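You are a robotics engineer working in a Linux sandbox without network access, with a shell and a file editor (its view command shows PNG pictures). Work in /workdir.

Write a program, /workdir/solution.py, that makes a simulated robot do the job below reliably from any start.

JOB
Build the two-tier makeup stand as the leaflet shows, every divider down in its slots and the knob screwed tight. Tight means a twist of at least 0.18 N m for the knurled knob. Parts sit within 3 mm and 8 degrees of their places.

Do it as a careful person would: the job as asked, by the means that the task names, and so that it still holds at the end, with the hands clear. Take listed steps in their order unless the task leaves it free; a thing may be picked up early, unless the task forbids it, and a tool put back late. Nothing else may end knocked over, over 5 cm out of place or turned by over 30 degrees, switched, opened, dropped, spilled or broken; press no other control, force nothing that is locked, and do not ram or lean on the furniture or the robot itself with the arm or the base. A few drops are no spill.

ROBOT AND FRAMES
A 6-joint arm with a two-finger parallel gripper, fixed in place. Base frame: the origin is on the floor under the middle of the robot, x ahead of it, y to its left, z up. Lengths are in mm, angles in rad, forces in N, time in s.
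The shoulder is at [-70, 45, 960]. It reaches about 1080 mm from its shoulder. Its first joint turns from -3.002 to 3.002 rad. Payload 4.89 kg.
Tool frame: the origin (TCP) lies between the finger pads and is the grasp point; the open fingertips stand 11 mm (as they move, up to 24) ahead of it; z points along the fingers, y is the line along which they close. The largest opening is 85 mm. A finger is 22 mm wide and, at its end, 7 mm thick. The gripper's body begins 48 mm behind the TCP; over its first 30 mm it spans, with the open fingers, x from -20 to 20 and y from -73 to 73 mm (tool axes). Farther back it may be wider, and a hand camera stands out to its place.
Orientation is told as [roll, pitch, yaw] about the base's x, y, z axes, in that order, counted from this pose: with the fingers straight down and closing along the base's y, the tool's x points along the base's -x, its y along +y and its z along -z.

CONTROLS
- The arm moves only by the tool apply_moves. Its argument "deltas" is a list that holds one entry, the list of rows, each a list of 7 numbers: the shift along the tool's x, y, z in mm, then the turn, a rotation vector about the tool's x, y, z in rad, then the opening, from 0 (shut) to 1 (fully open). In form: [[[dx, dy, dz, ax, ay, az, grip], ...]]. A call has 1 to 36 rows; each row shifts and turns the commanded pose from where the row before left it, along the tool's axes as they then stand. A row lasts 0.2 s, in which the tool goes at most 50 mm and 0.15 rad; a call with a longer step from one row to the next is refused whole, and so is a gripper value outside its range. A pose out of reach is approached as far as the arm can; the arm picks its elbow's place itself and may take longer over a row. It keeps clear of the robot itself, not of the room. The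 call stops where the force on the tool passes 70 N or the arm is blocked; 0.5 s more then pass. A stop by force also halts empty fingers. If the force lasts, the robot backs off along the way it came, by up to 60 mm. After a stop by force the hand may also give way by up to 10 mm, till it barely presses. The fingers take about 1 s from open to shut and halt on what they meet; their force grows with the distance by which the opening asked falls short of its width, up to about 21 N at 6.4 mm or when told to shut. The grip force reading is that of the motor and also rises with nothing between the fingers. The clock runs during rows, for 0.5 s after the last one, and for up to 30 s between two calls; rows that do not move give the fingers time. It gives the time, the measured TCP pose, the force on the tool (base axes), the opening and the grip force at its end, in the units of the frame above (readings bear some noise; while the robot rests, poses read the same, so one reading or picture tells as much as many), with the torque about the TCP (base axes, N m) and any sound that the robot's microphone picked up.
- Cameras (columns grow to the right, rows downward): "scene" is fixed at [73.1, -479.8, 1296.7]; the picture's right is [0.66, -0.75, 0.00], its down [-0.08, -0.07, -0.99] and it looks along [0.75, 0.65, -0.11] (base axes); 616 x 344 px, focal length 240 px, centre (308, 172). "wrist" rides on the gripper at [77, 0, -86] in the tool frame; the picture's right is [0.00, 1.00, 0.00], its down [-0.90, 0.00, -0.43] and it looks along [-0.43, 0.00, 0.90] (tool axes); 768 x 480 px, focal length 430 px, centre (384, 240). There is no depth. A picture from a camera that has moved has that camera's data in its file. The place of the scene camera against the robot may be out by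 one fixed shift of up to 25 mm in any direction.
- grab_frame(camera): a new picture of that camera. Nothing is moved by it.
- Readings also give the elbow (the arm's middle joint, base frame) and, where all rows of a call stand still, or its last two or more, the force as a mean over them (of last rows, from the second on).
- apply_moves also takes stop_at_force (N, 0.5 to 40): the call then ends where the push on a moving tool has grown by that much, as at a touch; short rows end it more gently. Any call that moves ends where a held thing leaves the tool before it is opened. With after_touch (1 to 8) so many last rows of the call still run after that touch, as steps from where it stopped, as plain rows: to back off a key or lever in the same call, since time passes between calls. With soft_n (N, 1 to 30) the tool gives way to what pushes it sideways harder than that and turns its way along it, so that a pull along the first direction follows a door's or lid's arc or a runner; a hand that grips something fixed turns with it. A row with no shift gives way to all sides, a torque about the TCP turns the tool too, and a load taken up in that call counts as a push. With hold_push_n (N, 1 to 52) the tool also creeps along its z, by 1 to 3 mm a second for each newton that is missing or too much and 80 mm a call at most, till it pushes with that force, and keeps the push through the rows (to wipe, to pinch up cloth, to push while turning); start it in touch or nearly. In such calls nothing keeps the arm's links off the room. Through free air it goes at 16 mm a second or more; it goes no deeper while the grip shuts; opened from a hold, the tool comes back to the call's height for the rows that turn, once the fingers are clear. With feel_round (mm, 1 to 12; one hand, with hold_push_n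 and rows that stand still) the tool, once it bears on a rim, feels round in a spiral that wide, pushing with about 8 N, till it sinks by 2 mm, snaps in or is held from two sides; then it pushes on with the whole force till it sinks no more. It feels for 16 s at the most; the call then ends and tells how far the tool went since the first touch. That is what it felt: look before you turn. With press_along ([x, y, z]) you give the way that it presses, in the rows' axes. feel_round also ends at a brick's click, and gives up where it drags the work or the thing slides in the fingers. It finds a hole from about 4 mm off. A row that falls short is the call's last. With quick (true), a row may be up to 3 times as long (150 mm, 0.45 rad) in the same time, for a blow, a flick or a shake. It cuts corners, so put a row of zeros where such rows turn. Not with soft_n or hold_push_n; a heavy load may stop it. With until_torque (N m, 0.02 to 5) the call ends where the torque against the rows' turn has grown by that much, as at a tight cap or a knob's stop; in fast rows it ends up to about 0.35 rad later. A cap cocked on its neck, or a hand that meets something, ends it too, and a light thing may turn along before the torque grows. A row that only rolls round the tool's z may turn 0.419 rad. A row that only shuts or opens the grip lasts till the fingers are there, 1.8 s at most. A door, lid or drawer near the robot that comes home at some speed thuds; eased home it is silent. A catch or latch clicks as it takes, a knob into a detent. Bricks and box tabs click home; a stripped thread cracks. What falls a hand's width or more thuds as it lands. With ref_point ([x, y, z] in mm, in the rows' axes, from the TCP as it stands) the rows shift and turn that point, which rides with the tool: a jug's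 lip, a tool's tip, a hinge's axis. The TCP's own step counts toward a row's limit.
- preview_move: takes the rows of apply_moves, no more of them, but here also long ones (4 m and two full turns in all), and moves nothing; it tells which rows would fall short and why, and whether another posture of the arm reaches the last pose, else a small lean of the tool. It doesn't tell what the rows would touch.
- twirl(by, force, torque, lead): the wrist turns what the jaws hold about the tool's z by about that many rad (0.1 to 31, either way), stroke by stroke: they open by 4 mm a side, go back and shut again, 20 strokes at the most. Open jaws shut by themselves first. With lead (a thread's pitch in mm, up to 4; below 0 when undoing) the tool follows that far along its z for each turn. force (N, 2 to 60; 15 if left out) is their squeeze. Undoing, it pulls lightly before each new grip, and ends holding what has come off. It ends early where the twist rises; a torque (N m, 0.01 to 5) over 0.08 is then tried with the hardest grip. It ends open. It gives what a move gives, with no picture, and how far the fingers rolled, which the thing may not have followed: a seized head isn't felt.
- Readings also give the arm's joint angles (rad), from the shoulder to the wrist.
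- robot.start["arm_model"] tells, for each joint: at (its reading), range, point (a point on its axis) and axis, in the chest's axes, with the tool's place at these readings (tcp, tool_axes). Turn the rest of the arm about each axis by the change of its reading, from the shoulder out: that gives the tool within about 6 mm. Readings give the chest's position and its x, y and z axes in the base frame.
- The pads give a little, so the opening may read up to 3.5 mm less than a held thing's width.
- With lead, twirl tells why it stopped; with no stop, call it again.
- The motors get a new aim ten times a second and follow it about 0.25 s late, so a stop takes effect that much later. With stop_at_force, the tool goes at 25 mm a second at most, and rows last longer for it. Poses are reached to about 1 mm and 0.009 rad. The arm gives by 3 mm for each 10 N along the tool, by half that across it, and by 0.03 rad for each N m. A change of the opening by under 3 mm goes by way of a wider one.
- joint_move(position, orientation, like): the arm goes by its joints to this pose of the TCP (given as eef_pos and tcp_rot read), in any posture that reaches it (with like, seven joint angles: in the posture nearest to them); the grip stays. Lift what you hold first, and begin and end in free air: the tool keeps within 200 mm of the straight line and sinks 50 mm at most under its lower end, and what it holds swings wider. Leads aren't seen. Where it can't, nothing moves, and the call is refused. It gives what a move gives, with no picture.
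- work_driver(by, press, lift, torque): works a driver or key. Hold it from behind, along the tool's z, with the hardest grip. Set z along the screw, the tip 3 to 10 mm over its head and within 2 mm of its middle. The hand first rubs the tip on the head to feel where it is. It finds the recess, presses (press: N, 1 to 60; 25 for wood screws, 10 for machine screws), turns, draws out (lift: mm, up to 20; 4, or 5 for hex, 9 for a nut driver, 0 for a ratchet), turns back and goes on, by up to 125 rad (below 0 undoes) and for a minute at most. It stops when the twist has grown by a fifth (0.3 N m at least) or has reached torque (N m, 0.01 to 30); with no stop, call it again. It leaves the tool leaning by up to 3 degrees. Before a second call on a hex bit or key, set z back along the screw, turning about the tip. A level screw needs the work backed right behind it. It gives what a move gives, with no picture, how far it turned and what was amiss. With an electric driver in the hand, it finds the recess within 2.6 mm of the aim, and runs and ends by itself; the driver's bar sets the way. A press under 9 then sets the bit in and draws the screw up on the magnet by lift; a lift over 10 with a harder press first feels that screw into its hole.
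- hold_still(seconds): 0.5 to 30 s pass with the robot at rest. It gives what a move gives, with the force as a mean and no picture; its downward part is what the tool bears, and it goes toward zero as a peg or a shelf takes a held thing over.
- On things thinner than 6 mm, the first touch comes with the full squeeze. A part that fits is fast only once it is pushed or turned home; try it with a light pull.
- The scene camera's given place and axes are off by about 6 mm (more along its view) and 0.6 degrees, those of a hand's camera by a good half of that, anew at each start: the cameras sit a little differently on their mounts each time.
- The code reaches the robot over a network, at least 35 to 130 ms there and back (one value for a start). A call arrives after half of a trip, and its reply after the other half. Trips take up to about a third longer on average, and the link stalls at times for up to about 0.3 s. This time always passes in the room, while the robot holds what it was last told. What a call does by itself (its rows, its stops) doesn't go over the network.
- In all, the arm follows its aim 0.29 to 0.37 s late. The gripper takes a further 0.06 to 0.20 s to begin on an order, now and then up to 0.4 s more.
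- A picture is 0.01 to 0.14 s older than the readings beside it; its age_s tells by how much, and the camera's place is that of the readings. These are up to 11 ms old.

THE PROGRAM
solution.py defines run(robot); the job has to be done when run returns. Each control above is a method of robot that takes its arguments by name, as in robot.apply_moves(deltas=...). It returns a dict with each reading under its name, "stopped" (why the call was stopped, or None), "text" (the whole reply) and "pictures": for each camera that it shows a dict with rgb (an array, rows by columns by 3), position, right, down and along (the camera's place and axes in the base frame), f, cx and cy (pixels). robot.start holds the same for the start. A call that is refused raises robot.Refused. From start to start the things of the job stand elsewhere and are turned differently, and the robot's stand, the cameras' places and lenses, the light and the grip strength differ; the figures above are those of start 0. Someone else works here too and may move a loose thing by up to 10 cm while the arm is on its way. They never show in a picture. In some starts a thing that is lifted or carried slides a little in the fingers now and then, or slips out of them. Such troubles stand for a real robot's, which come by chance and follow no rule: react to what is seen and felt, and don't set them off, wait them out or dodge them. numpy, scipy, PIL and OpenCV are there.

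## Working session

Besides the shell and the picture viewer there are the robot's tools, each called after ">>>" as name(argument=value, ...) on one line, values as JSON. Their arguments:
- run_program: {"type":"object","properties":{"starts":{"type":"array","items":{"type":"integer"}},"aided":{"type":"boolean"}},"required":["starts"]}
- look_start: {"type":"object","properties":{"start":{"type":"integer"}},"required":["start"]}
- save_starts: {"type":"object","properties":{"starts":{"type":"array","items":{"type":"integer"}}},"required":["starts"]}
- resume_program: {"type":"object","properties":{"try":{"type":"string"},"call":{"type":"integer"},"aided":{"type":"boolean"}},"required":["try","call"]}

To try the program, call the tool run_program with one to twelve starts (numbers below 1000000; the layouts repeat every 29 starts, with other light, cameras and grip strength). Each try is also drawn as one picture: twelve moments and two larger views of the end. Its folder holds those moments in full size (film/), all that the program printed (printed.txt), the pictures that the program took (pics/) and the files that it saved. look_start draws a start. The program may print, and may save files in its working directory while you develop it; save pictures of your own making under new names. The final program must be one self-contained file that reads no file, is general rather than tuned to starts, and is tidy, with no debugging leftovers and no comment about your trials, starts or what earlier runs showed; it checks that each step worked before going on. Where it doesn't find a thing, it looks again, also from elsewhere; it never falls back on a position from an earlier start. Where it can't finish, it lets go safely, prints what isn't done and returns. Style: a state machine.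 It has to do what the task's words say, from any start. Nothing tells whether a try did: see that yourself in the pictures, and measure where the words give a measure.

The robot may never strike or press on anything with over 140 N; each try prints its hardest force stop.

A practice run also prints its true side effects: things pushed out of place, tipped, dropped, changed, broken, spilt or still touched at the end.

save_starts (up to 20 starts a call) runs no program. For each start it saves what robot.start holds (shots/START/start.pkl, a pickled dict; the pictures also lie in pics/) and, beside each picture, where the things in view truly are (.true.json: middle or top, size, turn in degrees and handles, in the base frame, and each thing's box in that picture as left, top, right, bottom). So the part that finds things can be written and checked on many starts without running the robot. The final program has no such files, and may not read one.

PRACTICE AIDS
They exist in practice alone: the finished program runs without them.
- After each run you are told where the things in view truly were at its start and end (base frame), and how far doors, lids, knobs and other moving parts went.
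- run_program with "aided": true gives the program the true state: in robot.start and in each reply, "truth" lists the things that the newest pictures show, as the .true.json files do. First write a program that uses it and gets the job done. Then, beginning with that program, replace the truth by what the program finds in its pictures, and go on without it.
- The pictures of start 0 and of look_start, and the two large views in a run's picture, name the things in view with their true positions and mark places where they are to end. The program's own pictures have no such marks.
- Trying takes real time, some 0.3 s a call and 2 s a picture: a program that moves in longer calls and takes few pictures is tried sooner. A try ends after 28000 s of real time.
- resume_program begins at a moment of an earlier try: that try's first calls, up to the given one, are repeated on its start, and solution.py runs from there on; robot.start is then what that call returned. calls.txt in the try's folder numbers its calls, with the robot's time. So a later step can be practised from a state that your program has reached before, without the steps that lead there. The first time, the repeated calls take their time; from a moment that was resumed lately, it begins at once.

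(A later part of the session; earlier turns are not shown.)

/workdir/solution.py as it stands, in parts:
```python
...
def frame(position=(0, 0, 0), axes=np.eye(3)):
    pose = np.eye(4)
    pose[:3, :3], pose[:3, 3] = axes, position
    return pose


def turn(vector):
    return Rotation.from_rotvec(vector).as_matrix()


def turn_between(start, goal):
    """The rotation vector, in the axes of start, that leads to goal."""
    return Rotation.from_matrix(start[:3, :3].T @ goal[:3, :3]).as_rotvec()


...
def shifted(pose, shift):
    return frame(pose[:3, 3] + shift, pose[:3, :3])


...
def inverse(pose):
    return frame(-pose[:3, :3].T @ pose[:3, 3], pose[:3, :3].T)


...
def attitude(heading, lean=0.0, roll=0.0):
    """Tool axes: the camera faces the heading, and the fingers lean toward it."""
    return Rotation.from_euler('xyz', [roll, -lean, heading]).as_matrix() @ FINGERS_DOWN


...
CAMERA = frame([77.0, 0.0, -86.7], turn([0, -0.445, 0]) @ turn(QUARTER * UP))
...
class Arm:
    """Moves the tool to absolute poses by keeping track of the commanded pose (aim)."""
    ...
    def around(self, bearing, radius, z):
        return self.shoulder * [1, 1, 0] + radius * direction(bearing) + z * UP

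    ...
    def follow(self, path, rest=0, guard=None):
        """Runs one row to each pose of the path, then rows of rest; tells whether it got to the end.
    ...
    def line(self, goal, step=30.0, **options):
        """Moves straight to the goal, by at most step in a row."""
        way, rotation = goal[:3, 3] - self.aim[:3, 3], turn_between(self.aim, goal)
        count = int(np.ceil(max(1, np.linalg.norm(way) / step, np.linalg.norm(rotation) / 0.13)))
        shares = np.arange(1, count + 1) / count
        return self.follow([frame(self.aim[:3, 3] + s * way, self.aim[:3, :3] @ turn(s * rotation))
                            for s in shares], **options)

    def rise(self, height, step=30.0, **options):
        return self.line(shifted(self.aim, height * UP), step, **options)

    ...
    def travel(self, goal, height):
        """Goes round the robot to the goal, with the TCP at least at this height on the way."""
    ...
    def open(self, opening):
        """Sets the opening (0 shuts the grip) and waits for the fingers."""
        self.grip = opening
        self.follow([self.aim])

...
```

>>> run_program(starts=[2,13], aided=true)

```text
start 2: the program ran to its end; ended at 703 s after 443 calls; force stops 0; side effects: none; picture: runs/016_start2/film.png
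truly, at the start (base frame, mm): stand base middle [309.0, 590.0, 811.0], turned -64.0 degrees; tall hub middle [435.0, 706.0, 771.0], turned 80.0 degrees; short hub middle [427.0, 413.0, 755.0], turned -140.0 degrees; upper tier middle [570.0, 337.0, 749.0], turned 89.0 degrees; tall divider middle [193.0, 918.0, 776.0], turned 53.0 degrees; tall divider middle [221.0, 896.0, 776.0], turned 53.0 degrees; tall divider middle [250.0, 874.0, 776.0], turned 53.0 degrees; tall divider middle [279.0, 853.0, 776.0], turned 53.0 degrees; short divider middle [632.0, 578.0, 766.0], turned 39.0 degrees; short divider middle [655.0, 550.0, 766.0], turned 39.0 degrees; short divider middle [678.0, 522.0, 766.0], turned 39.0 degrees; short divider middle [701.0, 494.0, 766.0], turned 39.0 degrees; top disc middle [78.0, 852.0, 744.0], turned 143.0 degrees; knurled knob middle [58.0, 639.0, 752.0], turned 119.0 degrees; divider holder middle [236.0, 885.0, 749.0], turned -37.0 degrees
truly, at the end (base frame, mm): stand base middle [309.0, 590.0, 811.0], turned -64.0 degrees; short hub middle [309.0, 590.0, 849.0], turned -65.0 degrees; upper tier middle [309.0, 590.0, 827.0], turned 115.0 degrees; tall divider middle [332.0, 541.0, 786.0], turned -65.0 degrees; tall divider middle [260.0, 567.0, 786.0], turned -154.0 degrees; tall divider middle [286.0, 637.0, 786.0], turned 116.0 degrees; tall divider middle [357.0, 613.0, 786.0], turned 25.0 degrees; short divider middle [325.0, 553.0, 842.0], turned 115.0 degrees; short divider middle [271.0, 573.0, 842.0], turned 25.0 degrees; short divider middle [291.0, 627.0, 842.0], turned 115.0 degrees; short divider middle [347.0, 607.0, 842.0], turned 24.0 degrees; top disc middle [78.0, 851.0, 744.0], turned 136.0 degrees; knurled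 knob middle [58.0, 639.0, 752.0], turned 119.0 degrees; divider holder middle [236.0, 885.0, 749.0], turned -37.0 degrees; leaflet middle [585.0, 862.0, 873.0], turned -46.0 degrees; divider holder middle [666.0, 537.0, 749.0], turned -51.0 degrees
Stopped: the top disc isn't on its seat. Not fitted: 1 x top disc, 1 x knob. The knob is not tight.

start 13: the program ran to its end; ended at 388 s after 233 calls; force stops 0; side effects: none; picture: runs/016_start13/film.png
truly, at the start (base frame, mm): stand base middle [504.0, 551.0, 811.0], turned 124.0 degrees; tall hub middle [370.0, 388.0, 771.0], turned 47.0 degrees; short hub middle [334.0, 479.0, 755.0], turned -39.0 degrees; upper tier middle [661.0, 246.0, 749.0], turned -18.0 degrees; tall divider middle [210.0, 647.0, 776.0], turned 71.0 degrees; tall divider middle [244.0, 635.0, 776.0], turned 71.0 degrees; tall divider middle [278.0, 623.0, 776.0], turned 71.0 degrees; tall divider middle [312.0, 611.0, 776.0], turned 71.0 degrees; short divider middle [703.0, 425.0, 766.0], turned 43.0 degrees; short divider middle [728.0, 399.0, 766.0], turned 43.0 degrees; short divider middle [752.0, 373.0, 766.0], turned 43.0 degrees; short divider middle [777.0, 347.0, 766.0], turned 43.0 degrees; top disc middle [385.0, 719.0, 744.0], turned -8.0 degrees; knurled knob middle [165.0, 726.0, 752.0], turned 8.0 degrees; divider holder middle [740.0, 386.0, 749.0], turned -47.0 degrees; divider holder middle [261.0, 629.0, 749.0], turned -19.0 degrees
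truly, at the end (base frame, mm): stand base middle [504.0, 551.0, 811.0], turned 124.0 degrees; tall hub middle [504.0, 551.0, 787.0], turned 123.0 degrees; short hub middle [334.0, 479.0, 755.0], turned -39.0 degrees; tall divider middle [210.0, 647.0, 776.0], turned 71.0 degrees; tall divider middle [476.0, 595.0, 786.0], turned 124.0 degrees; tall divider middle [312.0, 611.0, 776.0], turned 71.0 degrees; top disc middle [385.0, 719.0, 744.0], turned -8.0 degrees; knurled knob middle [165.0, 726.0, 752.0], turned 8.0 degrees; divider holder middle [261.0, 629.0, 749.0], turned -19.0 degrees; leaflet middle [660.0, 760.0, 873.0], turned -37.0 degrees
Stopped: the step "locate" keeps failing. Not fitted: 2 x tall divider, 1 x upper tier, 1 x short hub, 4 x short divider, 1 x top disc, 1 x knob. The knob is not tight.
```

```bash
cd /workdir && cut -c1-200 runs/016_start2/log.txt | sed -n '1,130p'
```

```text
   0.0 #0 p0 SURVEY tall hub w85.1  F [ 0.2  0.1 -0.2]
   3.3       p1 see base [('0.96', '[315.7 591.1 740.0 y0.0]', 'err(6.7 1.1 0.0 y-26.0 t0)')]
   3.3       p1 see tall hub [('0.71', '[444.2 708.3 740.0 y0.0]', 'err(9.2 2.3 0.0 y10.0 t0)'), ('0.71', '[444.2 708.3 740.0 y0.0]', 'err(9.2 2.3 0.0 y10.0 t0)')]
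   3.3       p1 see tall divider [('0.67', '[282.7 856.5 746.0 y52.7]', 'err(3.7 3.5 -0.0 y-0.3 t0)'), ('0.60', '[313.2 837.3 746.0 y53.3]', 'err(34.2 -15.7 -0.0 y0.3 t0)')]
   3.3       p1 see short hub [('0.96', '[437.1 411.8 740.0 y0.0]', 'err(10.1 -1.2 0.0 y-40.0 t0)'), ('0.96', '[437.1 411.8 740.0 y0.0]', 'err(10.1 -1.2 0.0 y-40.0 t0)')]
   3.3       p1 see top disc [('0.94', '[80.8 855.0 740.0 y0.0]', 'err(2.8 3.0 0.5 y0.0 t0)')]
   3.3       p1 see knob [('0.97', '[61.1 639.7 740.0 y0.0]', 'err(3.1 0.7 0.5 y0.0 t0)')]
   6.8       p2 see base [('0.99', '[312.2 589.3 740.0 y0.0]', 'err(3.2 -0.7 0.0 y-26.0 t0)')]
   6.8       p2 see tall hub [('0.72', '[426.4 414.2 740.0 y0.0]', 'err(-8.6 -291.8 0.0 y10.0 t0)'), ('0.89', '[440.7 707.6 740.0 y0.0]', 'err(5.7 1.6 0.0 y10.0 t0)')]
   6.8       p2 see upper tier [('0.98', '[577.6 333.5 740.0 y0.0]', 'err(7.6 -3.5 0.0 y1.0 t0)')]
   6.8       p2 see short hub [('0.92', '[433.5 410.2 740.0 y0.0]', 'err(6.5 -2.8 0.0 y-40.0 t0)'), ('0.73', '[449.6 727.5 740.0 y0.0]', 'err(22.6 314.5 0.0 y-40.0 t0)'), ('0.92', '[433.5 410.2 740.0 
   6.8       p2 see top disc [('0.87', '[80.2 851.8 740.0 y0.0]', 'err(2.2 -0.2 0.5 y0.0 t0)')]
   6.8       p2 see knob [('0.97', '[59.7 637.1 740.0 y0.0]', 'err(1.7 -1.9 0.5 y0.0 t0)'), ('0.97', '[59.7 637.1 740.0 y0.0]', 'err(1.7 -1.9 0.5 y0.0 t0)')]
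  10.3       p3 see base [('0.85', '[309.6 589.0 740.0 y0.0]', 'err(0.6 -1.0 0.0 y-26.0 t0)')]
  10.3       p3 see tall hub [('0.93', '[438.2 705.8 740.0 y0.0]', 'err(3.2 -0.2 0.0 y10.0 t0)'), ('0.80', '[433.8 405.8 740.0 y0.0]', 'err(-1.2 -300.2 0.0 y10.0 t0)'), ('0.93', '[438.2 705.8 740.0 y0
  10.3       p3 see upper tier [('1.00', '[573.3 334.0 740.0 y0.0]', 'err(3.3 -3.0 0.0 y1.0 t0)')]
  10.3       p3 see short hub [('0.95', '[430.4 411.7 740.0 y0.0]', 'err(3.4 -1.3 0.0 y-40.0 t0)'), ('0.71', '[435.4 734.5 740.0 y0.0]', 'err(8.4 321.5 0.0 y-40.0 t0)'), ('0.71', '[435.4 734.5 740.0 y
  10.3       p3 see short divider [('0.77', '[705.3 493.2 746.0 y39.5]', 'err(4.3 -0.8 -0.0 y0.5 t0)'), ('0.78', '[705.3 493.2 746.0 y39.5]', 'err(4.3 -0.8 -0.0 y0.5 t0)')]
  13.7       p4 see upper tier [('1.00', '[571.5 334.8 740.0 y0.0]', 'err(1.5 -2.2 0.0 y1.0 t0)')]
  13.7       p4 see short hub [('0.91', '[427.5 411.0 740.0 y0.0]', 'err(0.5 -2.0 0.0 y-40.0 t0)'), ('0.91', '[427.5 411.0 740.0 y0.0]', 'err(0.5 -2.0 0.0 y-40.0 t0)'), ('0.91', '[427.5 411.0 740.0 y0
  13.7       p4 see short divider [('0.69', '[703.7 493.9 746.0 y40.1]', 'err(2.7 -0.1 -0.0 y1.1 t0)'), ('0.69', '[703.5 493.7 746.0 y39.8]', 'err(2.5 -0.3 -0.0 y0.8 t0)')]
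  21.0       p5 see upper tier [('0.75', '[-217.3 525.9 740.0 y0.0]', 'err(-787.3 188.9 0.0 y1.0 t0)'), ('0.75', '[-217.3 525.9 740.0 y0.0]', 'err(-787.3 188.9 0.0 y1.0 t0)')]
  21.0       p5 see knob [('0.98', '[62.6 641.8 740.0 y0.0]', 'err(4.6 2.8 0.5 y0.0 t0)'), ('0.98', '[62.6 641.8 740.0 y0.0]', 'err(4.6 2.8 0.5 y0.0 t0)')]
  21.0 #10 p5 CALIBRATE_CAMERA tall hub w85.1  F [-0.3 -0.4 -0.4]
  26.2       p6 see base [('0.92', '[307.6 599.7 740.0 y0.0]', 'err(-1.4 9.7 0.0 y-26.0 t0)')]
  26.2       p6 fit base [310.5 594.5 745.4 y-0.0] share 0.99 d [ 2.89 -5.17  5.38] -0.0 err(1.4 4.5 0.0 y-26.0 t0)
  29.9       p7 see base [('0.93', '[307.0 593.4 740.0 y0.0]', 'err(-2.0 3.4 0.0 y-26.0 t0)')]
  29.9       p7 fit base [309.6 593.3 743.2 y0.0] share 0.97 d [ 2.65 -0.15  3.24] 0.0 err(0.7 3.2 0.0 y-26.0 t0)
  34.5       p8 see base [('0.94', '[311.6 590.0 740.0 y0.0]', 'err(2.6 0.0 0.0 y-26.0 t0)')]
  34.5       p8 fit base [313.0 587.7 742.7 y-0.0] share 0.98 d [ 1.42 -2.3   2.72] -0.0 err(3.9 -2.3 0.0 y-26.0 t0)
  39.0       p9 see base [('0.92', '[308.3 581.2 740.0 y0.0]', 'err(-0.7 -8.8 0.0 y-26.0 t0)')]
  39.0       p9 fit base [307.4 585.4 743.9 y-0.0] share 1.00 d [-0.91  4.2   3.88] -0.0 err(-1.6 -4.5 0.0 y-26.0 t0)
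  42.4       p10 see base [('1.00', '[307.3 585.6 740.0 y0.0]', 'err(-1.7 -4.4 0.0 y-26.0 t0)')]
  42.4       p10 fit base [307.6 586.6 743.2 y0.0] share 0.98 d [0.3  1.03 3.18] 0.0 err(-1.4 -3.2 0.0 y-26.0 t0)
  47.5       p11 see base [('0.99', '[311.5 589.5 740.0 y0.0]', 'err(2.5 -0.5 0.0 y-26.0 t0)')]
  47.5       p11 fit base [312.3 589.0 743.5 y-0.0] share 0.94 d [ 0.79 -0.53  3.51] -0.0 err(3.2 -1.0 0.0 y-26.0 t0)
  47.5    mount [ 2.22 -2.16  3.13] [-1.32  4.32  3.56] share 0.91
  47.5       p11 fit base [309.0 590.1 740.0 y0.0] share 0.95 d [-0.02  0.11  0.  ] 0.0 err(0.0 0.1 0.0 y-26.0 t0)
  47.5       p11 fit base [309.0 590.1 740.0 y25.9] share 0.78 d [0.01 0.04 0.  ] 0.0 err(0.0 0.1 0.0 y-0.1 t0)
  47.5 #22 p11 LOCATE tall hub w85.1  F [ 0.   0.1 -0.3]
  50.2       p12 see tall hub [('0.85', '[435.6 707.1 740.0 y0.0]', 'err(0.6 1.1 0.0 y10.0 t0)'), ('0.85', '[435.6 707.1 740.0 y0.0]', 'err(0.6 1.1 0.0 y10.0 t0)')]
  50.2       p12 fit tall hub [435.5 706.7 740.0 y0.0] share 0.90 d [-0.06 -0.45  0.  ] 0.0 err(0.5 0.7 0.0 y10.0 t0)
  50.2       p12 fit tall hub [435.5 706.5 740.0 y-9.5] share 0.93 d [-0.02 -0.15  0.  ] -0.2 err(0.5 0.5 0.0 y0.5 t0)
  50.2 #24 p12 CHOOSE_GRIP tall hub w85.1  F [-0.2 -0.2 -0.8]
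  50.2    grip lean -0.00 slot None
  50.2 #24 p12 GRASP tall hub w85.1  F [-0.2 -0.2 -0.8]
  54.3       p13 fit tall hub [435.8 706.6 740.0 y-9.4] share 0.70 d [0.31 0.05 0.  ] 0.1 err(0.8 0.6 0.0 y0.6 t0)
  54.3       steer (array([ 1.14, -0.06, -0.85]), array([-2.6 , -1.79,  2.31]))
  57.9       p14 fit tall hub [435.9 706.4 740.0 y-9.5] share 0.74 d [ 0.04 -0.2   0.  ] -0.1 err(0.9 0.4 0.0 y0.5 t0)
  57.9       steer (array([-0.71, -0.65, -1.85]), array([5.53, 0.86, 3.38]))
  59.2       p15 fit tall hub [435.7 706.3 740.0 y-9.4] share 0.75 d [-0.12 -0.06  0.  ] 0.0 err(0.7 0.3 0.0 y0.6 t0)
  59.2       steer (array([ 0.33, -0.41, -0.14]), array([-3.3 , -1.86, -5.81]))
  62.7       p16 fit tall hub [436.0 706.1 740.0 y-9.5] share 0.72 d [-0.11  0.37  0.  ] -0.1 err(1.0 0.1 0.0 y0.5 t0)
  62.7    held [-0.33  0.12  0.31] [0. 0. 0.]
  62.7 #34 p16 LIFT tall hub w37.1 under 740.0 F [-0.09  0.19  0.15]
  64.6 #35 p16 CARRY tall hub w37.1 under 775.0 F [-0.2 -0.9 -1.6]
  67.7 #36 p16 ALIGN tall hub w37.1 under 902.0 F [ 0.  -0.6 -0.3]
  67.7       p17 fit base [308.9 590.1 740.0 y25.7] share 0.91 d [-0.15 -0.03  0.  ] -0.2 err(-0.1 0.1 0.0 y-0.3 t0)
  67.7    slide 0.2 err(0.4 0.3 0.1 y-0.2 t0)
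  70.0       steer (array([-0.72,  0.12, -0.35]), array([5.23, 0.05, 1.97]))
  71.3       steer (array([0.29, 0.22, 0.17]), array([-1.64,  4.9 ,  2.18]))
  72.7 #43 p19 INSERT tall hub w37.1 under 892.0 F [-0.1  0.1 -0.8]
  85.2 #46 p19 RELEASE tall hub w37.1 under 770.0 F [ 2.8  0.8 -0.6]
  88.9 #49 p19 INSPECT tall hub w50.4  F [0.3 0.4 0. ]
  91.2       p20 fit base [308.6 590.0 740.0 y25.9] share 0.79 d [-0.23 -0.1   0.  ] 0.2 err(-0.4 -0.0 0.0 y-0.1 t0)
  91.2       p20 fit tall hub [309.0 590.6 754.9 y25.8] share 0.69 d [ 0.32  0.66 -1.07] -0.0 err(-0.0 0.6 -1.1 y-0.2 t0)
  91.2 #51 p20 LOCATE tall divider w85.0  F [-0.2  0.3 -0.6]
  94.8       p21 see tall divider [('0.59', '[249.9 875.4 746.0 y53.3]', 'err(-0.1 1.4 -0.0 y0.3 t0)'), ('0.69', '[307.1 831.6 746.0 y52.7]', 'err(28.1 -21.4 -0.0 y-0.3 t0)')]
  94.8       p21 see top disc [('0.89', '[77.3 852.1 740.0 y0.0]', 'err(-0.7 0.1 0.5 y0.0 t0)')]
  94.8       p21 fit tall divider [307.1 831.6 746.0 y52.7] share 0.00 d [0. 0. 0.] 0.0 err(28.1 -21.4 -0.0 y-0.3 t0)
  94.8       p21 fit tall divider [279.2 853.5 746.0 y53.1] share 0.94 d [0.77 0.12 0.  ] 0.4 err(0.2 0.5 -0.0 y0.1 t0)
  94.8       p21 fit tall divider [250.2 874.9 746.0 y53.0] share 0.74 d [ 0.41 -0.31  0.  ] 0.3 err(0.2 0.9 -0.0 y0.0 t0)
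  94.8       p21 fit tall divider [221.3 896.4 746.0 y53.0] share 0.75 d [ 0.1  -0.63  0.  ] 0.3 err(0.3 0.4 -0.0 y-0.0 t0)
  98.1       p22 see tall divider [('0.89', '[279.0 853.9 746.0 y53.3]', 'err(-0.0 0.9 -0.0 y0.3 t0)'), ('0.68', '[307.7 832.6 746.0 y53.0]', 'err(28.7 -20.4 -0.0 y-0.0 t0)')]
  98.1       p22 see top disc [('0.87', '[77.2 852.7 740.0 y0.0]', 'err(-0.8 0.7 0.5 y0.0 t0)')]
  98.1       p22 fit tall divider [279.3 853.5 746.0 y53.1] share 0.74 d [ 0.34 -0.41  0.  ] -0.2 err(0.3 0.5 -0.0 y0.1 t0)
  98.1       p22 fit tall divider [250.3 875.1 746.0 y53.0] share 0.76 d [ 0.21 -0.33  0.  ] -0.3 err(0.3 1.1 -0.0 y-0.0 t0)
  98.1       p22 fit tall divider [221.4 896.5 746.0 y53.1] share 0.77 d [ 0.16 -0.45  0.  ] -0.2 err(0.4 0.5 -0.0 y0.1 t0)
  98.1       p22 fit tall divider [192.4 918.1 746.0 y53.3] share 0.95 d [ 0.02 -0.31  0.  ] -0.0 err(-0.6 0.1 -0.0 y0.3 t0)
 103.2       p23 see tall divider [('0.85', '[278.6 853.4 746.0 y53.3]', 'err(-0.4 0.4 -0.0 y0.3 t0)'), ('0.69', '[306.8 831.5 746.0 y52.7]', 'err(27.8 -21.5 -0.0 y-0.3 t0)')]
 103.2       p23 fit tall divider [279.1 853.2 746.0 y53.0] share 0.77 d [ 0.48 -0.22  0.  ] -0.3 err(0.1 0.2 -0.0 y-0.0 t0)
 103.2       p23 fit tall divider [250.1 874.8 746.0 y52.8] share 0.77 d [ 0.37 -0.14  0.  ] -0.5 err(0.1 0.8 -0.0 y-0.2 t0)
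 103.2       p23 fit tall divider [221.4 896.6 746.0 y52.8] share 0.76 d [0.54 0.22 0.  ] -0.5 err(0.4 0.6 -0.0 y-0.2 t0)
 103.2       p23 fit tall divider [192.8 918.0 746.0 y52.7] share 0.66 d [0.73 0.07 0.  ] -0.6 err(-0.2 0.0 -0.0 y-0.3 t0)
 103.2 #57 p23 CHOOSE_GRIP tall divider w85.0  F [ 0.  -0.7 -0.3]
 103.2    grip lean -0.00 slot 0
 103.2 #57 p23 GRASP tall divider w85.0  F [ 0.  -0.7 -0.3]
 110.2       p24 fit tall divider [279.0 853.1 746.0 y53.0] share 1.00 d [-0.06 -0.08  0.  ] 0.1 err(0.0 0.1 -0.0 y0.0 t0)
 110.2       steer (array([-0.51, -1.18, -0.67]), array([ 4.08, -3.3 ,  3.18]))
 114.0       p25 fit tall divider [279.0 852.9 746.0 y53.1] share 0.99 d [-0.05 -0.13  0.  ] 0.0 err(-0.0 -0.1 -0.0 y0.1 t0)
 114.0       steer (array([-0.04,  1.08, -1.85]), array([ 4.48, -3.4 ,  2.76]))
 115.4       p26 fit tall divider [279.1 852.8 746.0 y52.8] share 0.69 d [ 0.11 -0.14  0.  ] -0.3 err(0.1 -0.2 -0.0 y-0.2 t0)
 115.4       steer (array([ 0.29, -0.1 ,  0.18]), array([-0.57,  3.98, -1.24]))
 118.2       p27 fit tall divider [278.8 852.8 746.0 y52.7] share 0.73 d [-0.1  -0.14  0.  ] 0.0 err(-0.2 -0.2 -0.0 y-0.3 t0)
 118.2    held [0.05 0.52 0.13] [-0.01 -0.    0.  ]
 118.2 #67 p27 LIFT tall divider w4.1 under 746.0 F [ 0.14 -0.13  0.47]
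 121.0 #68 p27 CARRY tall divider w4.1 under 816.0 F [-0.7  0.3  0. ]
 124.5 #69 p27 ALIGN tall divider w4.1 under 902.0 F [ 0.7  0.  -1. ]
 124.5       p28 fit base [309.2 590.0 740.0 y25.6] share 0.91 d [0.53 0.01 0.  ] -0.3 err(0.2 -0.0 0.0 y-0.4 t0)
 124.5    slide 0.5 err(0.7 0.5 -0.5 y-0.3 t0)
 129.4       steer (array([-1.92,  1.25, -1.06]), array([-3.34, -5.73,  1.06]))
 130.7       steer (array([0.83, 0.19, 0.02]), array([4.48, 3.68, 1.03]))
 132.0       steer (array([-0.09,  0.  ,  0.28]), array([-3.8 , -6.29,  1.19]))
 133.4 #78 p31 INSERT tall divider w4.1 under 828.0 F [-0.8 -0.2 -0.4]
 143.2       feel 7.5 True aim z 877.5 [-0.16  0.17 -0.25] [0.0, 0.03, 0.0]
 151.0    #87 stop [356.3, 612.7, 819.5] [-0.4, 0.3, 0.8] stopped in row 18: the force on the tool changed by as much 
 152.5       feel 4.5 False aim z 818.0 [-0.21 -0.58  4.16] [-0.02, 0.05, 0.01]
 152.5 #88 p31 RELEASE tall divider w4.1 under 754.0 F [-0.21 -0.58  4.16]
 156.7 #91 p31 INSPECT tall divider w15.8  F [ 0.5  0.3 -0.9]
 161.6       p32 fit base [308.9 589.9 740.0 y25.6] share 0.97 d [-0.25 -0.03  0.  ] -0.0 err(-0.1 -0.1 0.0 y-0.4 t0)
 161.6       p32 fit tall divider [356.8 613.2 755.4 y25.2] share 0.86 d [ 0.58  0.37 -0.56] 0.0 err(-0.3 0.1 -0.6 y0.2 t0)
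 161.6 #93 p32 LOCATE tall divider w84.9  F [0.1 0.2 0.2]
 165.3       p33 see tall divider [('0.79', '[250.1 875.4 746.0 y53.3]', 'err(0.1 1.4 -0.0 y0.3 t0)'), ('0.64', '[279.1 854.1 746.0 y53.3]', 'err(29.1 -19.9 -0.0 y0.3 t0)'), ('0.64', '[279.0 854.0 746
 165.3       p33 see top disc [('0.90', '[76.5 852.5 740.0 y0.0]', 'err(-1.5 0.5 0.5 y0.0 t0)')]
 165.3       p33 fit tall divider [250.3 875.1 746.0 y53.0] share 0.75 d [ 0.24 -0.23  0.  ] -0.3 err(0.3 1.1 -0.0 y0.0 t0)
 165.3       p33 fit tall divider [221.3 896.6 746.0 y53.0] share 0.74 d [ 0.09 -0.29  0.  ] -0.3 err(0.3 0.6 -0.0 y-0.0 t0)
 165.3       p33 fit tall divider [192.3 918.0 746.0 y53.3] share 0.77 d [-0.03 -0.42  0.  ] 0.0 err(-0.7 -0.0 -0.0 y0.3 t0)
 165.3 #95 p33 CHOOSE_GRIP tall divider w84.9  F [0.5 0.1 1.5]
 165.3    grip lean -0.00 slot 1
 165.3 #95 p33 GRASP tall divider w84.9  F [0.5 0.1 1.5]
 169.8       p34 fit tall divider [250.5 874.5 746.0 y53.0] share 0.92 d [ 0.16 -0.6   0.  ] 0.0 err(0.5 0.5 -0.0 y0.0 t0)
 169.8       steer (array([0.5 , 0.06, 1.73]), array([-1.28, -4.56, -3.62]))
 173.6       p35 fit tall divider [250.2 874.8 746.0 y53.0] share 0.86 d [-0.31  0.23  0.  ] 0.0 err(0.2 0.8 -0.0 y0.0 t0)
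 173.6       steer (array([-0.3 , -0.31, -2.16]), array([-1.26, -4.61, -3.55]))
 175.0       p36 fit tall divider [250.2 874.6 746.0 y53.0] share 0.98 d [ 0.03 -0.13  0.  ] -0.1 err(0.2 0.6 -0.0 y-0.0 t0)
 175.0       steer (array([ 0.6 ,  0.19, -0.18]), array([-0.25,  7.29,  6.57]))
 177.8       p37 fit tall divider [250.5 874.6 746.0 y52.8] share 0.20 d [0.08 0.1  0.  ] 0.0 err(0.5 0.6 -0.0 y-0.2 t0)
 177.8    held [ 0.44 -0.34  0.21] [0.01 0.   0.  ]
 177.8 #105 p37 LIFT tall divider w4.0 under 746.0 F [-0.02 -0.02  0.13]
 180.5 #106 p37 CARRY tall divider w4.0 under 816.0 F [-0.3 -0.5 -0.4]
```

```bash
cd /workdir && cat > tmp/lg.sh <<'E'
#!/bin/sh
# compact view of a log: states only
grep -v "^.\{6\}       " $1 | grep -v "held\|grip lean\|CHOOSE\|LIFT\|CARRY\|RELEASE" | cut -c1-${2:-120}
E
sh tmp/lg.sh runs/016_start2/log.txt | awk '{$1=$1};1' | sed -n '8,200p' | cut -c1-90 | grep -v "stop \[" ; grep -n "top disc" runs/016_start2/log.txt | tail -22 | cut -c1-170; tail -22 runs/016_start2/log.txt | cut -c1-170
```

```text
72.7 #43 p19 INSERT tall hub w37.1 under 892.0 F [-0.1 0.1 -0.8]
88.9 #49 p19 INSPECT tall hub w50.4 F [0.3 0.4 0. ]
91.2 #51 p20 LOCATE tall divider w85.0 F [-0.2 0.3 -0.6]
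103.2 #57 p23 GRASP tall divider w85.0 F [ 0. -0.7 -0.3]
124.5 #69 p27 ALIGN tall divider w4.1 under 902.0 F [ 0.7 0. -1. ]
124.5 slide 0.5 err(0.7 0.5 -0.5 y-0.3 t0)
133.4 #78 p31 INSERT tall divider w4.1 under 828.0 F [-0.8 -0.2 -0.4]
156.7 #91 p31 INSPECT tall divider w15.8 F [ 0.5 0.3 -0.9]
161.6 #93 p32 LOCATE tall divider w84.9 F [0.1 0.2 0.2]
165.3 #95 p33 GRASP tall divider w84.9 F [0.5 0.1 1.5]
184.2 #107 p37 ALIGN tall divider w4.0 under 902.0 F [-0.1 -0.4 0.4]
184.2 slide 8.5 err(0.9 -0.4 -8.5 y-0.0 t1)
193.4 #116 p41 INSERT tall divider w4.0 under 828.0 F [ 0.3 -0.6 -0.7]
214.7 #128 p41 INSPECT tall divider w15.8 F [-0.3 0.5 0.2]
219.6 #130 p42 LOCATE tall divider w84.7 F [-0.4 -0.3 -0.3]
223.3 #132 p43 GRASP tall divider w84.7 F [-0.1 -0.3 0.3]
248.5 #144 p47 ALIGN tall divider w3.9 under 902.0 F [ 0.1 -0.1 -0.3]
248.5 slide 11.2 err(1.3 0.0 -6.4 y0.3 t1)
259.1 #155 p52 INSERT tall divider w3.9 under 828.0 F [0. 0.1 0.1]
280.2 #167 p52 INSPECT tall divider w16.2 F [-0.3 -0.6 -1. ]
284.9 #169 p53 LOCATE tall divider w85.0 F [-0.2 -0.1 -0.1]
288.7 #171 p54 GRASP tall divider w85.0 F [ 0.1 -0.8 0.5]
311.2 #183 p58 ALIGN tall divider w4.1 under 902.0 F [-0.8 -0.1 0.4]
311.2 slide 14.0 err(-0.1 0.4 -13.6 y-0.1 t0)
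320.8 #192 p62 INSERT tall divider w4.1 under 828.0 F [-0.7 0.2 -0.4]
342.4 #204 p62 INSPECT tall divider w15.9 F [-0.1 0.2 0.5]
347.1 #206 p63 LOCATE upper tier w85.1 F [ 0.2 -0.3 -0.2]
351.6 #208 p64 GRASP upper tier w85.1 F [ 1.4 -0.1 0. ]
364.3 #217 p67 FIND_STAND upper tier w20.7 under 775.0 F [ 0.3 -0.3 -1.2]
379.4 #224 p70 ALIGN upper tier w20.7 under 902.0 F [-0.3 0.4 -0.9]
379.4 slide 0.0 err(0.5 0.7 0.5 y0.3 t0)
387.0 #235 p75 INSERT upper tier w20.7 under 892.0 F [-0.1 0.1 -2.3]
404.5 #243 p75 INSPECT upper tier w33.1 F [-0.2 -0.2 -0.1]
407.8 #245 p76 LOCATE short hub w85.3 F [-0.1 -0.7 -0.5]
411.4 #247 p77 GRASP short hub w85.3 F [-1. -0.1 0.1]
427.5 #256 p80 ALIGN short hub w37.4 under 902.0 F [-0.2 -0.3 -0.4]
427.5 slide 0.0 err(0.5 0.4 0.0 y-0.1 t0)
432.4 #263 p83 INSERT short hub w37.4 under 892.0 F [ 0.2 -0.3 -0.9]
447.8 #270 p83 INSPECT short hub w49.9 F [-0.2 -0.6 -0.2]
449.8 #272 p84 LOCATE short divider w84.7 F [-0.4 -0.5 0.3]
453.8 #274 p85 GRASP short divider w84.7 F [0.6 0.2 1.4]
473.1 #286 p89 ALIGN short divider w4.0 under 902.0 F [ 0.2 -0.1 -0.8]
473.1 slide 0.3 err(0.1 -0.3 -0.2 y0.4 t0)
478.8 #293 p92 INSERT short divider w4.0 under 874.0 F [-0.5 0. 0.1]
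500.6 #306 p92 INSPECT short divider w16.1 F [ 0.6 -0.8 -1.1]
504.9 #308 p93 LOCATE short divider w84.9 F [ 0.3 0.8 -0.5]
508.5 #310 p94 GRASP short divider w84.9 F [-0.5 -0.3 -0.6]
527.8 #322 p98 ALIGN short divider w4.1 under 902.0 F [-0.1 0.2 0.2]
527.8 slide -0.5 err(0.4 0.4 0.5 y-0.4 t1)
536.1 #333 p103 INSERT short divider w4.1 under 874.0 F [-0.4 0.3 0.7]
557.8 #346 p103 INSPECT short divider w15.9 F [ 0.6 0. -0.2]
562.0 #348 p104 LOCATE short divider w84.8 F [0.5 0.4 0.8]
565.8 #350 p105 GRASP short divider w84.8 F [ 0.4 -0.6 -0.2]
586.5 #364 p110 ALIGN short divider w3.7 under 902.0 F [ 0. 0.4 -0.1]
586.5 slide 0.0 err(0.9 0.4 -0.5 y-0.3 t0)
592.2 #371 p113 INSERT short divider w3.7 under 874.0 F [-0.7 -0.3 -1. ]
614.4 #384 p113 INSPECT short divider w16.2 F [-1. -1.1 0.3]
618.5 #386 p114 LOCATE short divider w85.2 F [ 0.3 0.5 -0.6]
621.9 #388 p115 GRASP short divider w85.2 F [-0.6 0.5 -1.2]
640.7 #398 p118 ALIGN short divider w4.4 under 902.0 F [ 0.4 -1. -0.6]
640.7 slide 0.0 err(0.9 -0.5 0.2 y-0.1 t0)
646.4 #405 p121 INSERT short divider w4.4 under 874.0 F [ 0. 0.8 -0.1]
667.6 #418 p121 INSPECT short divider w16.1 F [-0.1 0.1 1. ]
671.7 #420 p122 LOCATE top disc w85.1 F [ 0.4 -0.3 -0.8]
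675.5 #422 p123 GRASP top disc w85.1 F [ 0.1 -0.1 0.2]
690.0 #434 p127 ALIGN top disc w0.1 under 778.7 F [-0.3 -0.3 1. ]
690.0 #434 p127 DROPPED top disc w0.1 under 778.7 F [-0.3 -0.3 1. ]
690.0 #434 p127 INSPECT top disc w0.1 F [-0.3 -0.3 1. ]
703.3 GAVE UP the top disc isn't on its seat
703.3 END real 870 cpu 40 pics 131
114: 165.3       p33 see top disc [('0.90', '[76.5 852.5 740.0 y0.0]', 'err(-1.5 0.5 0.5 y0.0 t0)')]
145: 223.3       p43 see top disc [('0.91', '[76.8 852.7 740.0 y0.0]', 'err(-1.2 0.7 0.5 y0.0 t0)')]
176: 288.7       p54 see top disc [('0.92', '[76.8 852.7 740.0 y0.0]', 'err(-1.2 0.7 0.5 y0.0 t0)')]
387: 671.7 #420 p122 LOCATE top disc w85.1  F [ 0.4 -0.3 -0.8]
388: 675.5       p123 see top disc [('0.95', '[78.3 852.5 740.0 y0.0]', 'err(0.3 0.5 0.5 y0.0 t0)')]
389: 675.5       p123 fit top disc [78.6 852.2 740.0 y0.0] share 0.99 d [ 0.27 -0.31  0.  ] 0.0 err(0.6 0.2 0.5 y0.0 t0)
390: 675.5 #422 p123 CHOOSE_GRIP top disc w85.1  F [ 0.1 -0.1  0.2]
392: 675.5 #422 p123 GRASP top disc w85.1  F [ 0.1 -0.1  0.2]
393: 678.9       p124 fit top disc [78.5 852.1 740.0 y0.0] share 0.87 d [-0.02 -0.09  0.  ] 0.0 err(0.5 0.1 0.5 y0.0 t0)
395: 682.1       p125 fit top disc [78.4 852.6 740.0 y0.0] share 0.62 d [-0.12  0.43  0.  ] 0.0 err(0.4 0.6 0.5 y0.0 t0)
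397: 683.5       p126 fit top disc [78.5 852.2 740.0 y0.0] share 0.73 d [ 0.1  -0.36  0.  ] 0.0 err(0.5 0.2 0.5 y0.0 t0)
399: 686.9       p127 fit top disc [78.0 852.0 740.0 y0.0] share 0.56 d [-0.18 -0.22  0.  ] 0.0 err(-0.0 -0.0 -0.5 y0.0 t0)
401: 686.9 #432 p127 LIFT top disc w49.8 under 740.0 F [-0.04 -0.02  0.18]
402: 688.9 #433 p127 CARRY top disc w45.7 under 775.0 F [-1.4  0.2 -0.3]
404: 690.0 #434 p127 ALIGN top disc w0.1 under 778.7 F [-0.3 -0.3  1. ]
405: 690.0 #434 p127 DROPPED top disc w0.1 under 778.7 F [-0.3 -0.3  1. ]
406: 690.0 #434 p127 INSPECT top disc w0.1  F [-0.3 -0.3  1. ]
408: 694.7       p128 fit top disc [308.9 590.1 864.0 y24.7] share 0.00 d [0. 0. 0.] 0.0 err(230.9 -260.9 124.5 y0.0 t0)
410: 697.2       p129 fit top disc [309.0 590.1 864.5 y24.9] share 0.05 d [0.03 0.04 0.53] 0.0 err(231.0 -260.9 125.0 y0.0 t0)
412: 699.8       p130 fit top disc [308.9 589.8 864.0 y24.9] share 0.00 d [0. 0. 0.] 0.0 err(230.9 -261.2 124.5 y0.0 t0)
414: 702.1       p131 fit top disc [308.9 589.9 864.0 y24.7] share 0.00 d [0. 0. 0.] 0.0 err(230.9 -261.1 124.5 y0.0 t0)
415: 703.3 GAVE UP the top disc isn't on its seat
 682.1       p125 fit top disc [78.4 852.6 740.0 y0.0] share 0.62 d [-0.12  0.43  0.  ] 0.0 err(0.4 0.6 0.5 y0.0 t0)
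 682.1       steer (array([-0.32,  0.41, -2.  ]), array([-1.02,  4.27,  4.5 ]))
 683.5       p126 fit top disc [78.5 852.2 740.0 y0.0] share 0.73 d [ 0.1  -0.36  0.  ] 0.0 err(0.5 0.2 0.5 y0.0 t0)
 683.5       steer (array([-0.24,  0.28,  0.02]), array([ 4.41, -6.49,  4.63]))
 686.9       p127 fit top disc [78.0 852.0 740.0 y0.0] share 0.56 d [-0.18 -0.22  0.  ] 0.0 err(-0.0 -0.0 -0.5 y0.0 t0)
 686.9    held [0.82 0.22 0.49] [ 0. -0. -0.]
 686.9 #432 p127 LIFT top disc w49.8 under 740.0 F [-0.04 -0.02  0.18]
 688.9 #433 p127 CARRY top disc w45.7 under 775.0 F [-1.4  0.2 -0.3]
 690.0    #434 stop [77.7, 852.5, 801.3] [-0.3, -0.3, 1.0] stopped in row 2: the held thing left the tool; the commande
 690.0 #434 p127 ALIGN top disc w0.1 under 778.7 F [-0.3 -0.3  1. ]
 690.0 #434 p127 DROPPED top disc w0.1 under 778.7 F [-0.3 -0.3  1. ]
 690.0 #434 p127 INSPECT top disc w0.1  F [-0.3 -0.3  1. ]
 694.7       p128 fit upper tier [309.0 590.2 818.0 y24.7] share 0.97 d [-0.1   0.26  0.  ] -0.2 err(-0.0 0.2 -0.0 y-0.3 t0)
 694.7       p128 fit top disc [308.9 590.1 864.0 y24.7] share 0.00 d [0. 0. 0.] 0.0 err(230.9 -260.9 124.5 y0.0 t0)
 697.2       p129 fit upper tier [309.0 590.2 818.0 y24.9] share 0.99 d [ 0.07 -0.02  0.  ] 0.2 err(0.0 0.2 -0.0 y-0.1 t0)
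 697.2       p129 fit top disc [309.0 590.1 864.5 y24.9] share 0.05 d [0.03 0.04 0.53] 0.0 err(231.0 -260.9 125.0 y0.0 t0)
 699.8       p130 fit upper tier [308.9 589.9 818.0 y24.9] share 0.98 d [-0.1  -0.25  0.  ] -0.0 err(-0.1 -0.1 -0.0 y-0.1 t0)
 699.8       p130 fit top disc [308.9 589.8 864.0 y24.9] share 0.00 d [0. 0. 0.] 0.0 err(230.9 -261.2 124.5 y0.0 t0)
 702.1       p131 fit upper tier [308.9 590.0 818.0 y24.7] share 0.96 d [-0.03  0.1   0.  ] -0.2 err(-0.1 0.0 -0.0 y-0.3 t0)
 702.1       p131 fit top disc [308.9 589.9 864.0 y24.7] share 0.00 d [0. 0. 0.] 0.0 err(230.9 -261.1 124.5 y0.0 t0)
 703.3 GAVE UP the top disc isn't on its seat
 703.3 END real 870 cpu 40 pics 131
```

```bash
cd /workdir && grep -n "LOCATE" runs/016_start13/log.txt | head -6; awk 'NR>=135 && NR<=185' runs/016_start13/log.txt | cut -c1-190
```

```text
36:  39.9 #20 p10 LOCATE tall hub w85.3  F [0.4 0.1 0. ]
66:  86.7 #53 p21 LOCATE tall divider w85.1  F [ 0.5  0.6 -0.2]
139: 180.3 #102 p36 LOCATE tall divider w85.3  F [-0.7  0.5 -0.7]
188: 245.5 #144 p48 LOCATE tall divider w85.2  F [ 0.6  0.5 -0.4]
206: 257.1 #151 p51 LOCATE tall divider w22.3  F [ 0.2  0.1 -0.2]
223: 272.3 #161 p55 LOCATE tall divider w21.5  F [ 0.4  0.1 -0.5]
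 171.3 #97 p35 RELEASE tall divider w3.9 under 753.9 F [ 0.29 -0.09  2.38]
 175.5 #100 p35 INSPECT tall divider w16.0  F [-0.1 -0.5  0.2]
 180.3       p36 fit base [504.0 551.1 740.0 y33.9] share 0.87 d [ 0.02 -0.32  0.  ] -0.0 err(0.0 0.1 0.0 y-0.1 t0)
 180.3       p36 fit tall divider [547.4 580.5 757.1 y34.0] share 0.67 d [-0.27  0.17  1.11] 0.0 err(-0.6 -1.5 1.1 y-0.0 t0)
 180.3 #102 p36 LOCATE tall divider w85.3  F [-0.7  0.5 -0.7]
 184.8       p37 see tall divider [('0.70', '[312.7 611.4 746.0 y69.9]', 'err(0.7 0.4 -0.0 y-1.1 t0)')]
 184.8       p37 see short hub [('0.89', '[335.0 478.4 740.0 y0.0]', 'err(1.0 -0.6 0.0 y39.0 t0)'), ('0.89', '[335.0 478.4 740.0 y0.0]', 'err(1.0 -0.6 0.0 y39.0 t0)'), ('0.89', '[335.0 478.4
 184.8       p37 see top disc [('0.97', '[386.2 719.7 740.0 y0.0]', 'err(1.2 0.7 0.5 y0.0 t0)')]
 184.8       p37 see knob [('0.97', '[164.6 726.7 740.0 y0.0]', 'err(-0.4 0.7 0.5 y0.0 t0)'), ('0.97', '[164.6 726.7 740.0 y0.0]', 'err(-0.4 0.7 0.5 y0.0 t0)'), ('0.97', '[164.6 726.7 740.0 
 184.8       p37 fit tall divider [312.5 611.4 746.0 y70.4] share 0.77 d [-0.21 -0.01  0.  ] 0.5 err(0.5 0.4 -0.0 y-0.6 t0)
 184.8       p37 fit tall divider [278.6 623.4 746.0 y70.6] share 0.77 d [-0.32 -0.34  0.  ] 0.7 err(0.6 0.4 -0.0 y-0.4 t0)
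 184.8       p37 fit tall divider [243.8 636.5 746.0 y68.5] share 0.22 d [-1.28  0.37  0.  ] -1.4 err(33.8 -10.5 -0.0 y-2.5 t0)
 189.4       p38 see tall divider [('0.53', '[278.0 623.9 746.0 y70.8]', 'err(-0.0 0.9 -0.0 y-0.2 t0)'), ('0.55', '[346.2 600.7 746.0 y71.3]', 'err(34.2 -10.3 -0.0 y0.3 t0)'), ('0.55', '[346
 189.4       p38 see top disc [('0.85', '[385.5 720.5 740.0 y0.0]', 'err(0.5 1.5 0.5 y0.0 t0)')]
 189.4       p38 see knob [('0.96', '[164.8 727.1 740.0 y0.0]', 'err(-0.2 1.1 0.5 y0.0 t0)')]
 189.4       p38 fit tall divider [346.2 600.7 746.0 y71.3] share 0.00 d [0. 0. 0.] 0.0 err(34.2 -10.3 -0.0 y0.3 t0)
 189.4       p38 fit tall divider [312.4 611.7 746.0 y70.7] share 0.75 d [ 0.26 -0.48  0.  ] -0.6 err(0.4 0.7 -0.0 y-0.3 t0)
 189.4       p38 fit tall divider [278.4 623.4 746.0 y71.0] share 0.75 d [ 0.42 -0.35  0.  ] -0.4 err(0.4 0.4 -0.0 y-0.0 t0)
 192.3       p39 see tall divider [('0.63', '[345.7 601.2 746.0 y71.0]', 'err(33.7 -9.8 -0.0 y0.0 t0)'), ('0.59', '[277.7 625.8 746.0 y71.9]', 'err(-0.3 2.8 -0.0 y0.9 t0)')]
 192.3       p39 see short hub [('0.93', '[333.9 478.7 740.0 y0.0]', 'err(-0.1 -0.3 0.0 y39.0 t0)'), ('0.93', '[333.9 478.7 740.0 y0.0]', 'err(-0.1 -0.3 0.0 y39.0 t0)'), ('0.93', '[333.9 478
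 192.3       p39 see top disc [('0.94', '[384.8 720.8 740.0 y0.0]', 'err(-0.2 1.8 0.5 y0.0 t0)')]
 192.3       p39 see knob [('0.97', '[164.2 727.1 740.0 y0.0]', 'err(-0.8 1.1 0.5 y0.0 t0)')]
 192.3       p39 fit tall divider [347.2 600.8 746.0 y70.4] share 0.05 d [ 1.58 -0.42  0.  ] -0.6 err(35.2 -10.2 -0.0 y-0.6 t0)
 192.3       p39 fit tall divider [312.1 611.7 746.0 y70.7] share 0.76 d [ 0.44 -1.16  0.  ] -0.3 err(0.1 0.7 -0.0 y-0.3 t0)
 192.3       p39 fit tall divider [278.1 623.5 746.0 y70.8] share 0.77 d [ 0.5  -1.07  0.  ] -0.2 err(0.1 0.5 -0.0 y-0.2 t0)
 192.3 #108 p39 CHOOSE_GRIP tall divider w85.3  F [-0.1 -0.6  0.4]
 192.3    grip lean -0.00 slot 1
 192.3 #108 p39 GRASP tall divider w85.3  F [-0.1 -0.6  0.4]
 196.7       p40 fit tall divider [278.1 623.4 746.0 y70.7] share 1.00 d [ 0.05 -0.14  0.  ] -0.1 err(0.1 0.4 -0.0 y-0.3 t0)
 196.7       steer (array([1.26, 0.68, 0.82]), array([ 6.08, -3.18,  7.94]))
 200.5       p41 fit tall divider [278.4 623.1 746.0 y70.6] share 1.00 d [ 0.3  -0.23  0.  ] -0.1 err(0.4 0.1 -0.0 y-0.4 t0)
 200.5       steer (array([-0.54, -0.77, -2.68]), array([-4.3 ,  3.46,  0.73]))
 201.8       p42 fit tall divider [278.1 623.4 746.0 y70.6] share 1.00 d [-0.29  0.28  0.  ] -0.0 err(0.1 0.4 -0.0 y-0.4 t0)
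 201.8       steer (array([ 1.03, -0.11,  1.52]), array([-4.16,  3.49,  2.15]))
 203.1       p43 fit tall divider [278.2 623.3 746.0 y70.7] share 1.00 d [ 0.04 -0.12  0.  ] 0.1 err(0.2 0.3 -0.0 y-0.3 t0)
 203.1       steer (array([-0.31,  0.16, -0.45]), array([ 6.12, -3.45, -0.04]))
 205.6       p44 fit tall divider [278.6 623.2 746.0 y70.7] share 0.98 d [0. 0. 0.] 0.0 err(0.6 0.2 -0.0 y-0.3 t0)
 205.6    held [-0.25  0.17 -0.66] [-0.  0. -0.]
 205.6 #120 p44 LIFT tall divider w3.9 under 746.0 F [ 0.13  0.25 -0.32]
 208.2 #121 p44 CARRY tall divider w3.9 under 816.0 F [-0.1 -0.3 -0.6]
 211.5 #122 p44 ALIGN tall divider w3.9 under 902.0 F [-0.6  0.1 -0.5]
 211.5       p45 fit base [504.2 551.3 740.0 y33.8] share 0.95 d [0.23 0.27 0.  ] -0.1 err(0.2 0.3 0.0 y-0.2 t0)
 211.5    slide 0.3 err(0.0 0.0 -0.6 y-0.1 t0)
 216.4       steer (array([ 1.35, -1.27,  0.34]), array([0.15, 1.3 , 3.25]))
 217.6       steer (array([-0.15, -0.3 , -0.08]), array([-0.14,  1.58,  3.34]))
 218.9 #129 p47 INSERT tall divider w3.9 under 828.0 F [-1.1 -0.1 -0.6]
 228.2       feel 7.5 True aim z 876.5 [-0.51 -0.4   0.58] [-0.08, 0.03, -0.04]
 235.7    #138 stop [476.1, 594.6, 818.9] [-1.3, -1.0, -0.5] stopped in row 18: the force on the tool changed by as much 
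 237.1       feel 4.5 False aim z 817.4 [-2.51 -3.19  3.98] [-0.09, 0.06, -0.01]
 237.1 #139 p47 RELEASE tall divider w3.9 under 754.4 F [-2.51 -3.19  3.98]
 240.7 #142 p47 INSPECT tall divider w15.8  F [-0.8 -0.3  0.3]
```

```bash
cd /workdir && cat src/a_*.py src/b_*.py > solution.py && cat >> solution.py <<'E'

def run(robot):
    np.set_printoptions(precision=2, suppress=True, linewidth=200)
    arm=Arm(robot); L=open('log.txt','w')
    def snap(tag):
        p=robot.grab_frame(camera='wrist')['pictures']['wrist']
        axes=np.array([p['right'],p['down'],p['along']]).T
        tool=frame(p['position'],Rotation.from_matrix(axes).as_matrix())@inverse(CAMERA)
        print(tag,(tool-arm.aim)[:3,3],1000*turn_between(arm.aim,tool),'| eef',(arm.pose-arm.aim)[:3,3],1000*turn_between(arm.aim,arm.pose),file=L,flush=True)
    snap('start')
    arm.travel(frame(arm.around(0.8,700,1000),attitude(0.8)),1000); snap('travel')
    for i in range(3): arm.follow([arm.aim]); snap('zero')
    for s in (1,-1):
        for i in range(7): arm.line(shifted(arm.aim,[0.3*s,0,0])); snap('x%+d'%s)
    for s in (1,-1):
        for i in range(7): arm.line(arm.aim@frame((0,0,0),turn([0.002*s,0,0]))); snap('r%+d'%s)
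    for i in range(3):
        arm.rise(30,4.0); snap('up'); arm.rise(-30,4.0); snap('down')
    for i in range(4): arm.rise(-1.5,rest=3); snap('feel')
    for i in range(2): arm.rise(-20,4.0,guard=6); snap('guard')
    for i in range(2):
        arm.travel(frame(arm.around(1.3,600,1100),attitude(0.)),1000); snap('away')
        arm.travel(frame(arm.around(0.8,700,1000),attitude(0.8)),1000); snap('travel')
E
```

```text
(no output)
```

>>> run_program(starts=[2], aided=true)

```text
start 2: the program ran to its end; ended at 74 s after 97 calls; force stops 0; side effects: none; picture: runs/017_start2/film.png
truly, at the start (base frame, mm): stand base middle [309.0, 590.0, 811.0], turned -64.0 degrees; tall hub middle [435.0, 706.0, 771.0], turned 80.0 degrees; short hub middle [427.0, 413.0, 755.0], turned -140.0 degrees; upper tier middle [570.0, 337.0, 749.0], turned 89.0 degrees; tall divider middle [193.0, 918.0, 776.0], turned 53.0 degrees; tall divider middle [221.0, 896.0, 776.0], turned 53.0 degrees; tall divider middle [250.0, 874.0, 776.0], turned 53.0 degrees; tall divider middle [279.0, 853.0, 776.0], turned 53.0 degrees; short divider middle [632.0, 578.0, 766.0], turned 39.0 degrees; short divider middle [655.0, 550.0, 766.0], turned 39.0 degrees; short divider middle [678.0, 522.0, 766.0], turned 39.0 degrees; short divider middle [701.0, 494.0, 766.0], turned 39.0 degrees; top disc middle [78.0, 852.0, 744.0], turned 143.0 degrees; knurled knob middle [58.0, 639.0, 752.0], turned 119.0 degrees; divider holder middle [236.0, 885.0, 749.0], turned -37.0 degrees
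truly, at the end (base frame, mm): stand base middle [309.0, 590.0, 811.0], turned -64.0 degrees; tall hub middle [435.0, 706.0, 771.0], turned 80.0 degrees; short hub middle [427.0, 413.0, 755.0], turned -140.0 degrees; upper tier middle [570.0, 337.0, 749.0], turned 89.0 degrees; tall divider middle [193.0, 918.0, 776.0], turned 53.0 degrees; tall divider middle [221.0, 896.0, 776.0], turned 53.0 degrees; tall divider middle [250.0, 874.0, 776.0], turned 53.0 degrees; tall divider middle [279.0, 853.0, 776.0], turned 53.0 degrees; short divider middle [632.0, 578.0, 766.0], turned 39.0 degrees; short divider middle [655.0, 550.0, 766.0], turned 39.0 degrees; short divider middle [678.0, 522.0, 766.0], turned 39.0 degrees; short divider middle [701.0, 494.0, 766.0], turned 39.0 degrees; top disc middle [78.0, 852.0, 744.0], turned 143.0 degrees; knurled knob middle [58.0, 639.0, 752.0], turned 119.0 degrees; divider holder middle [666.0, 536.0, 749.0], turned -51.0 degrees; leaflet middle [585.0, 862.0, 873.0], turned -46.0 degrees
```

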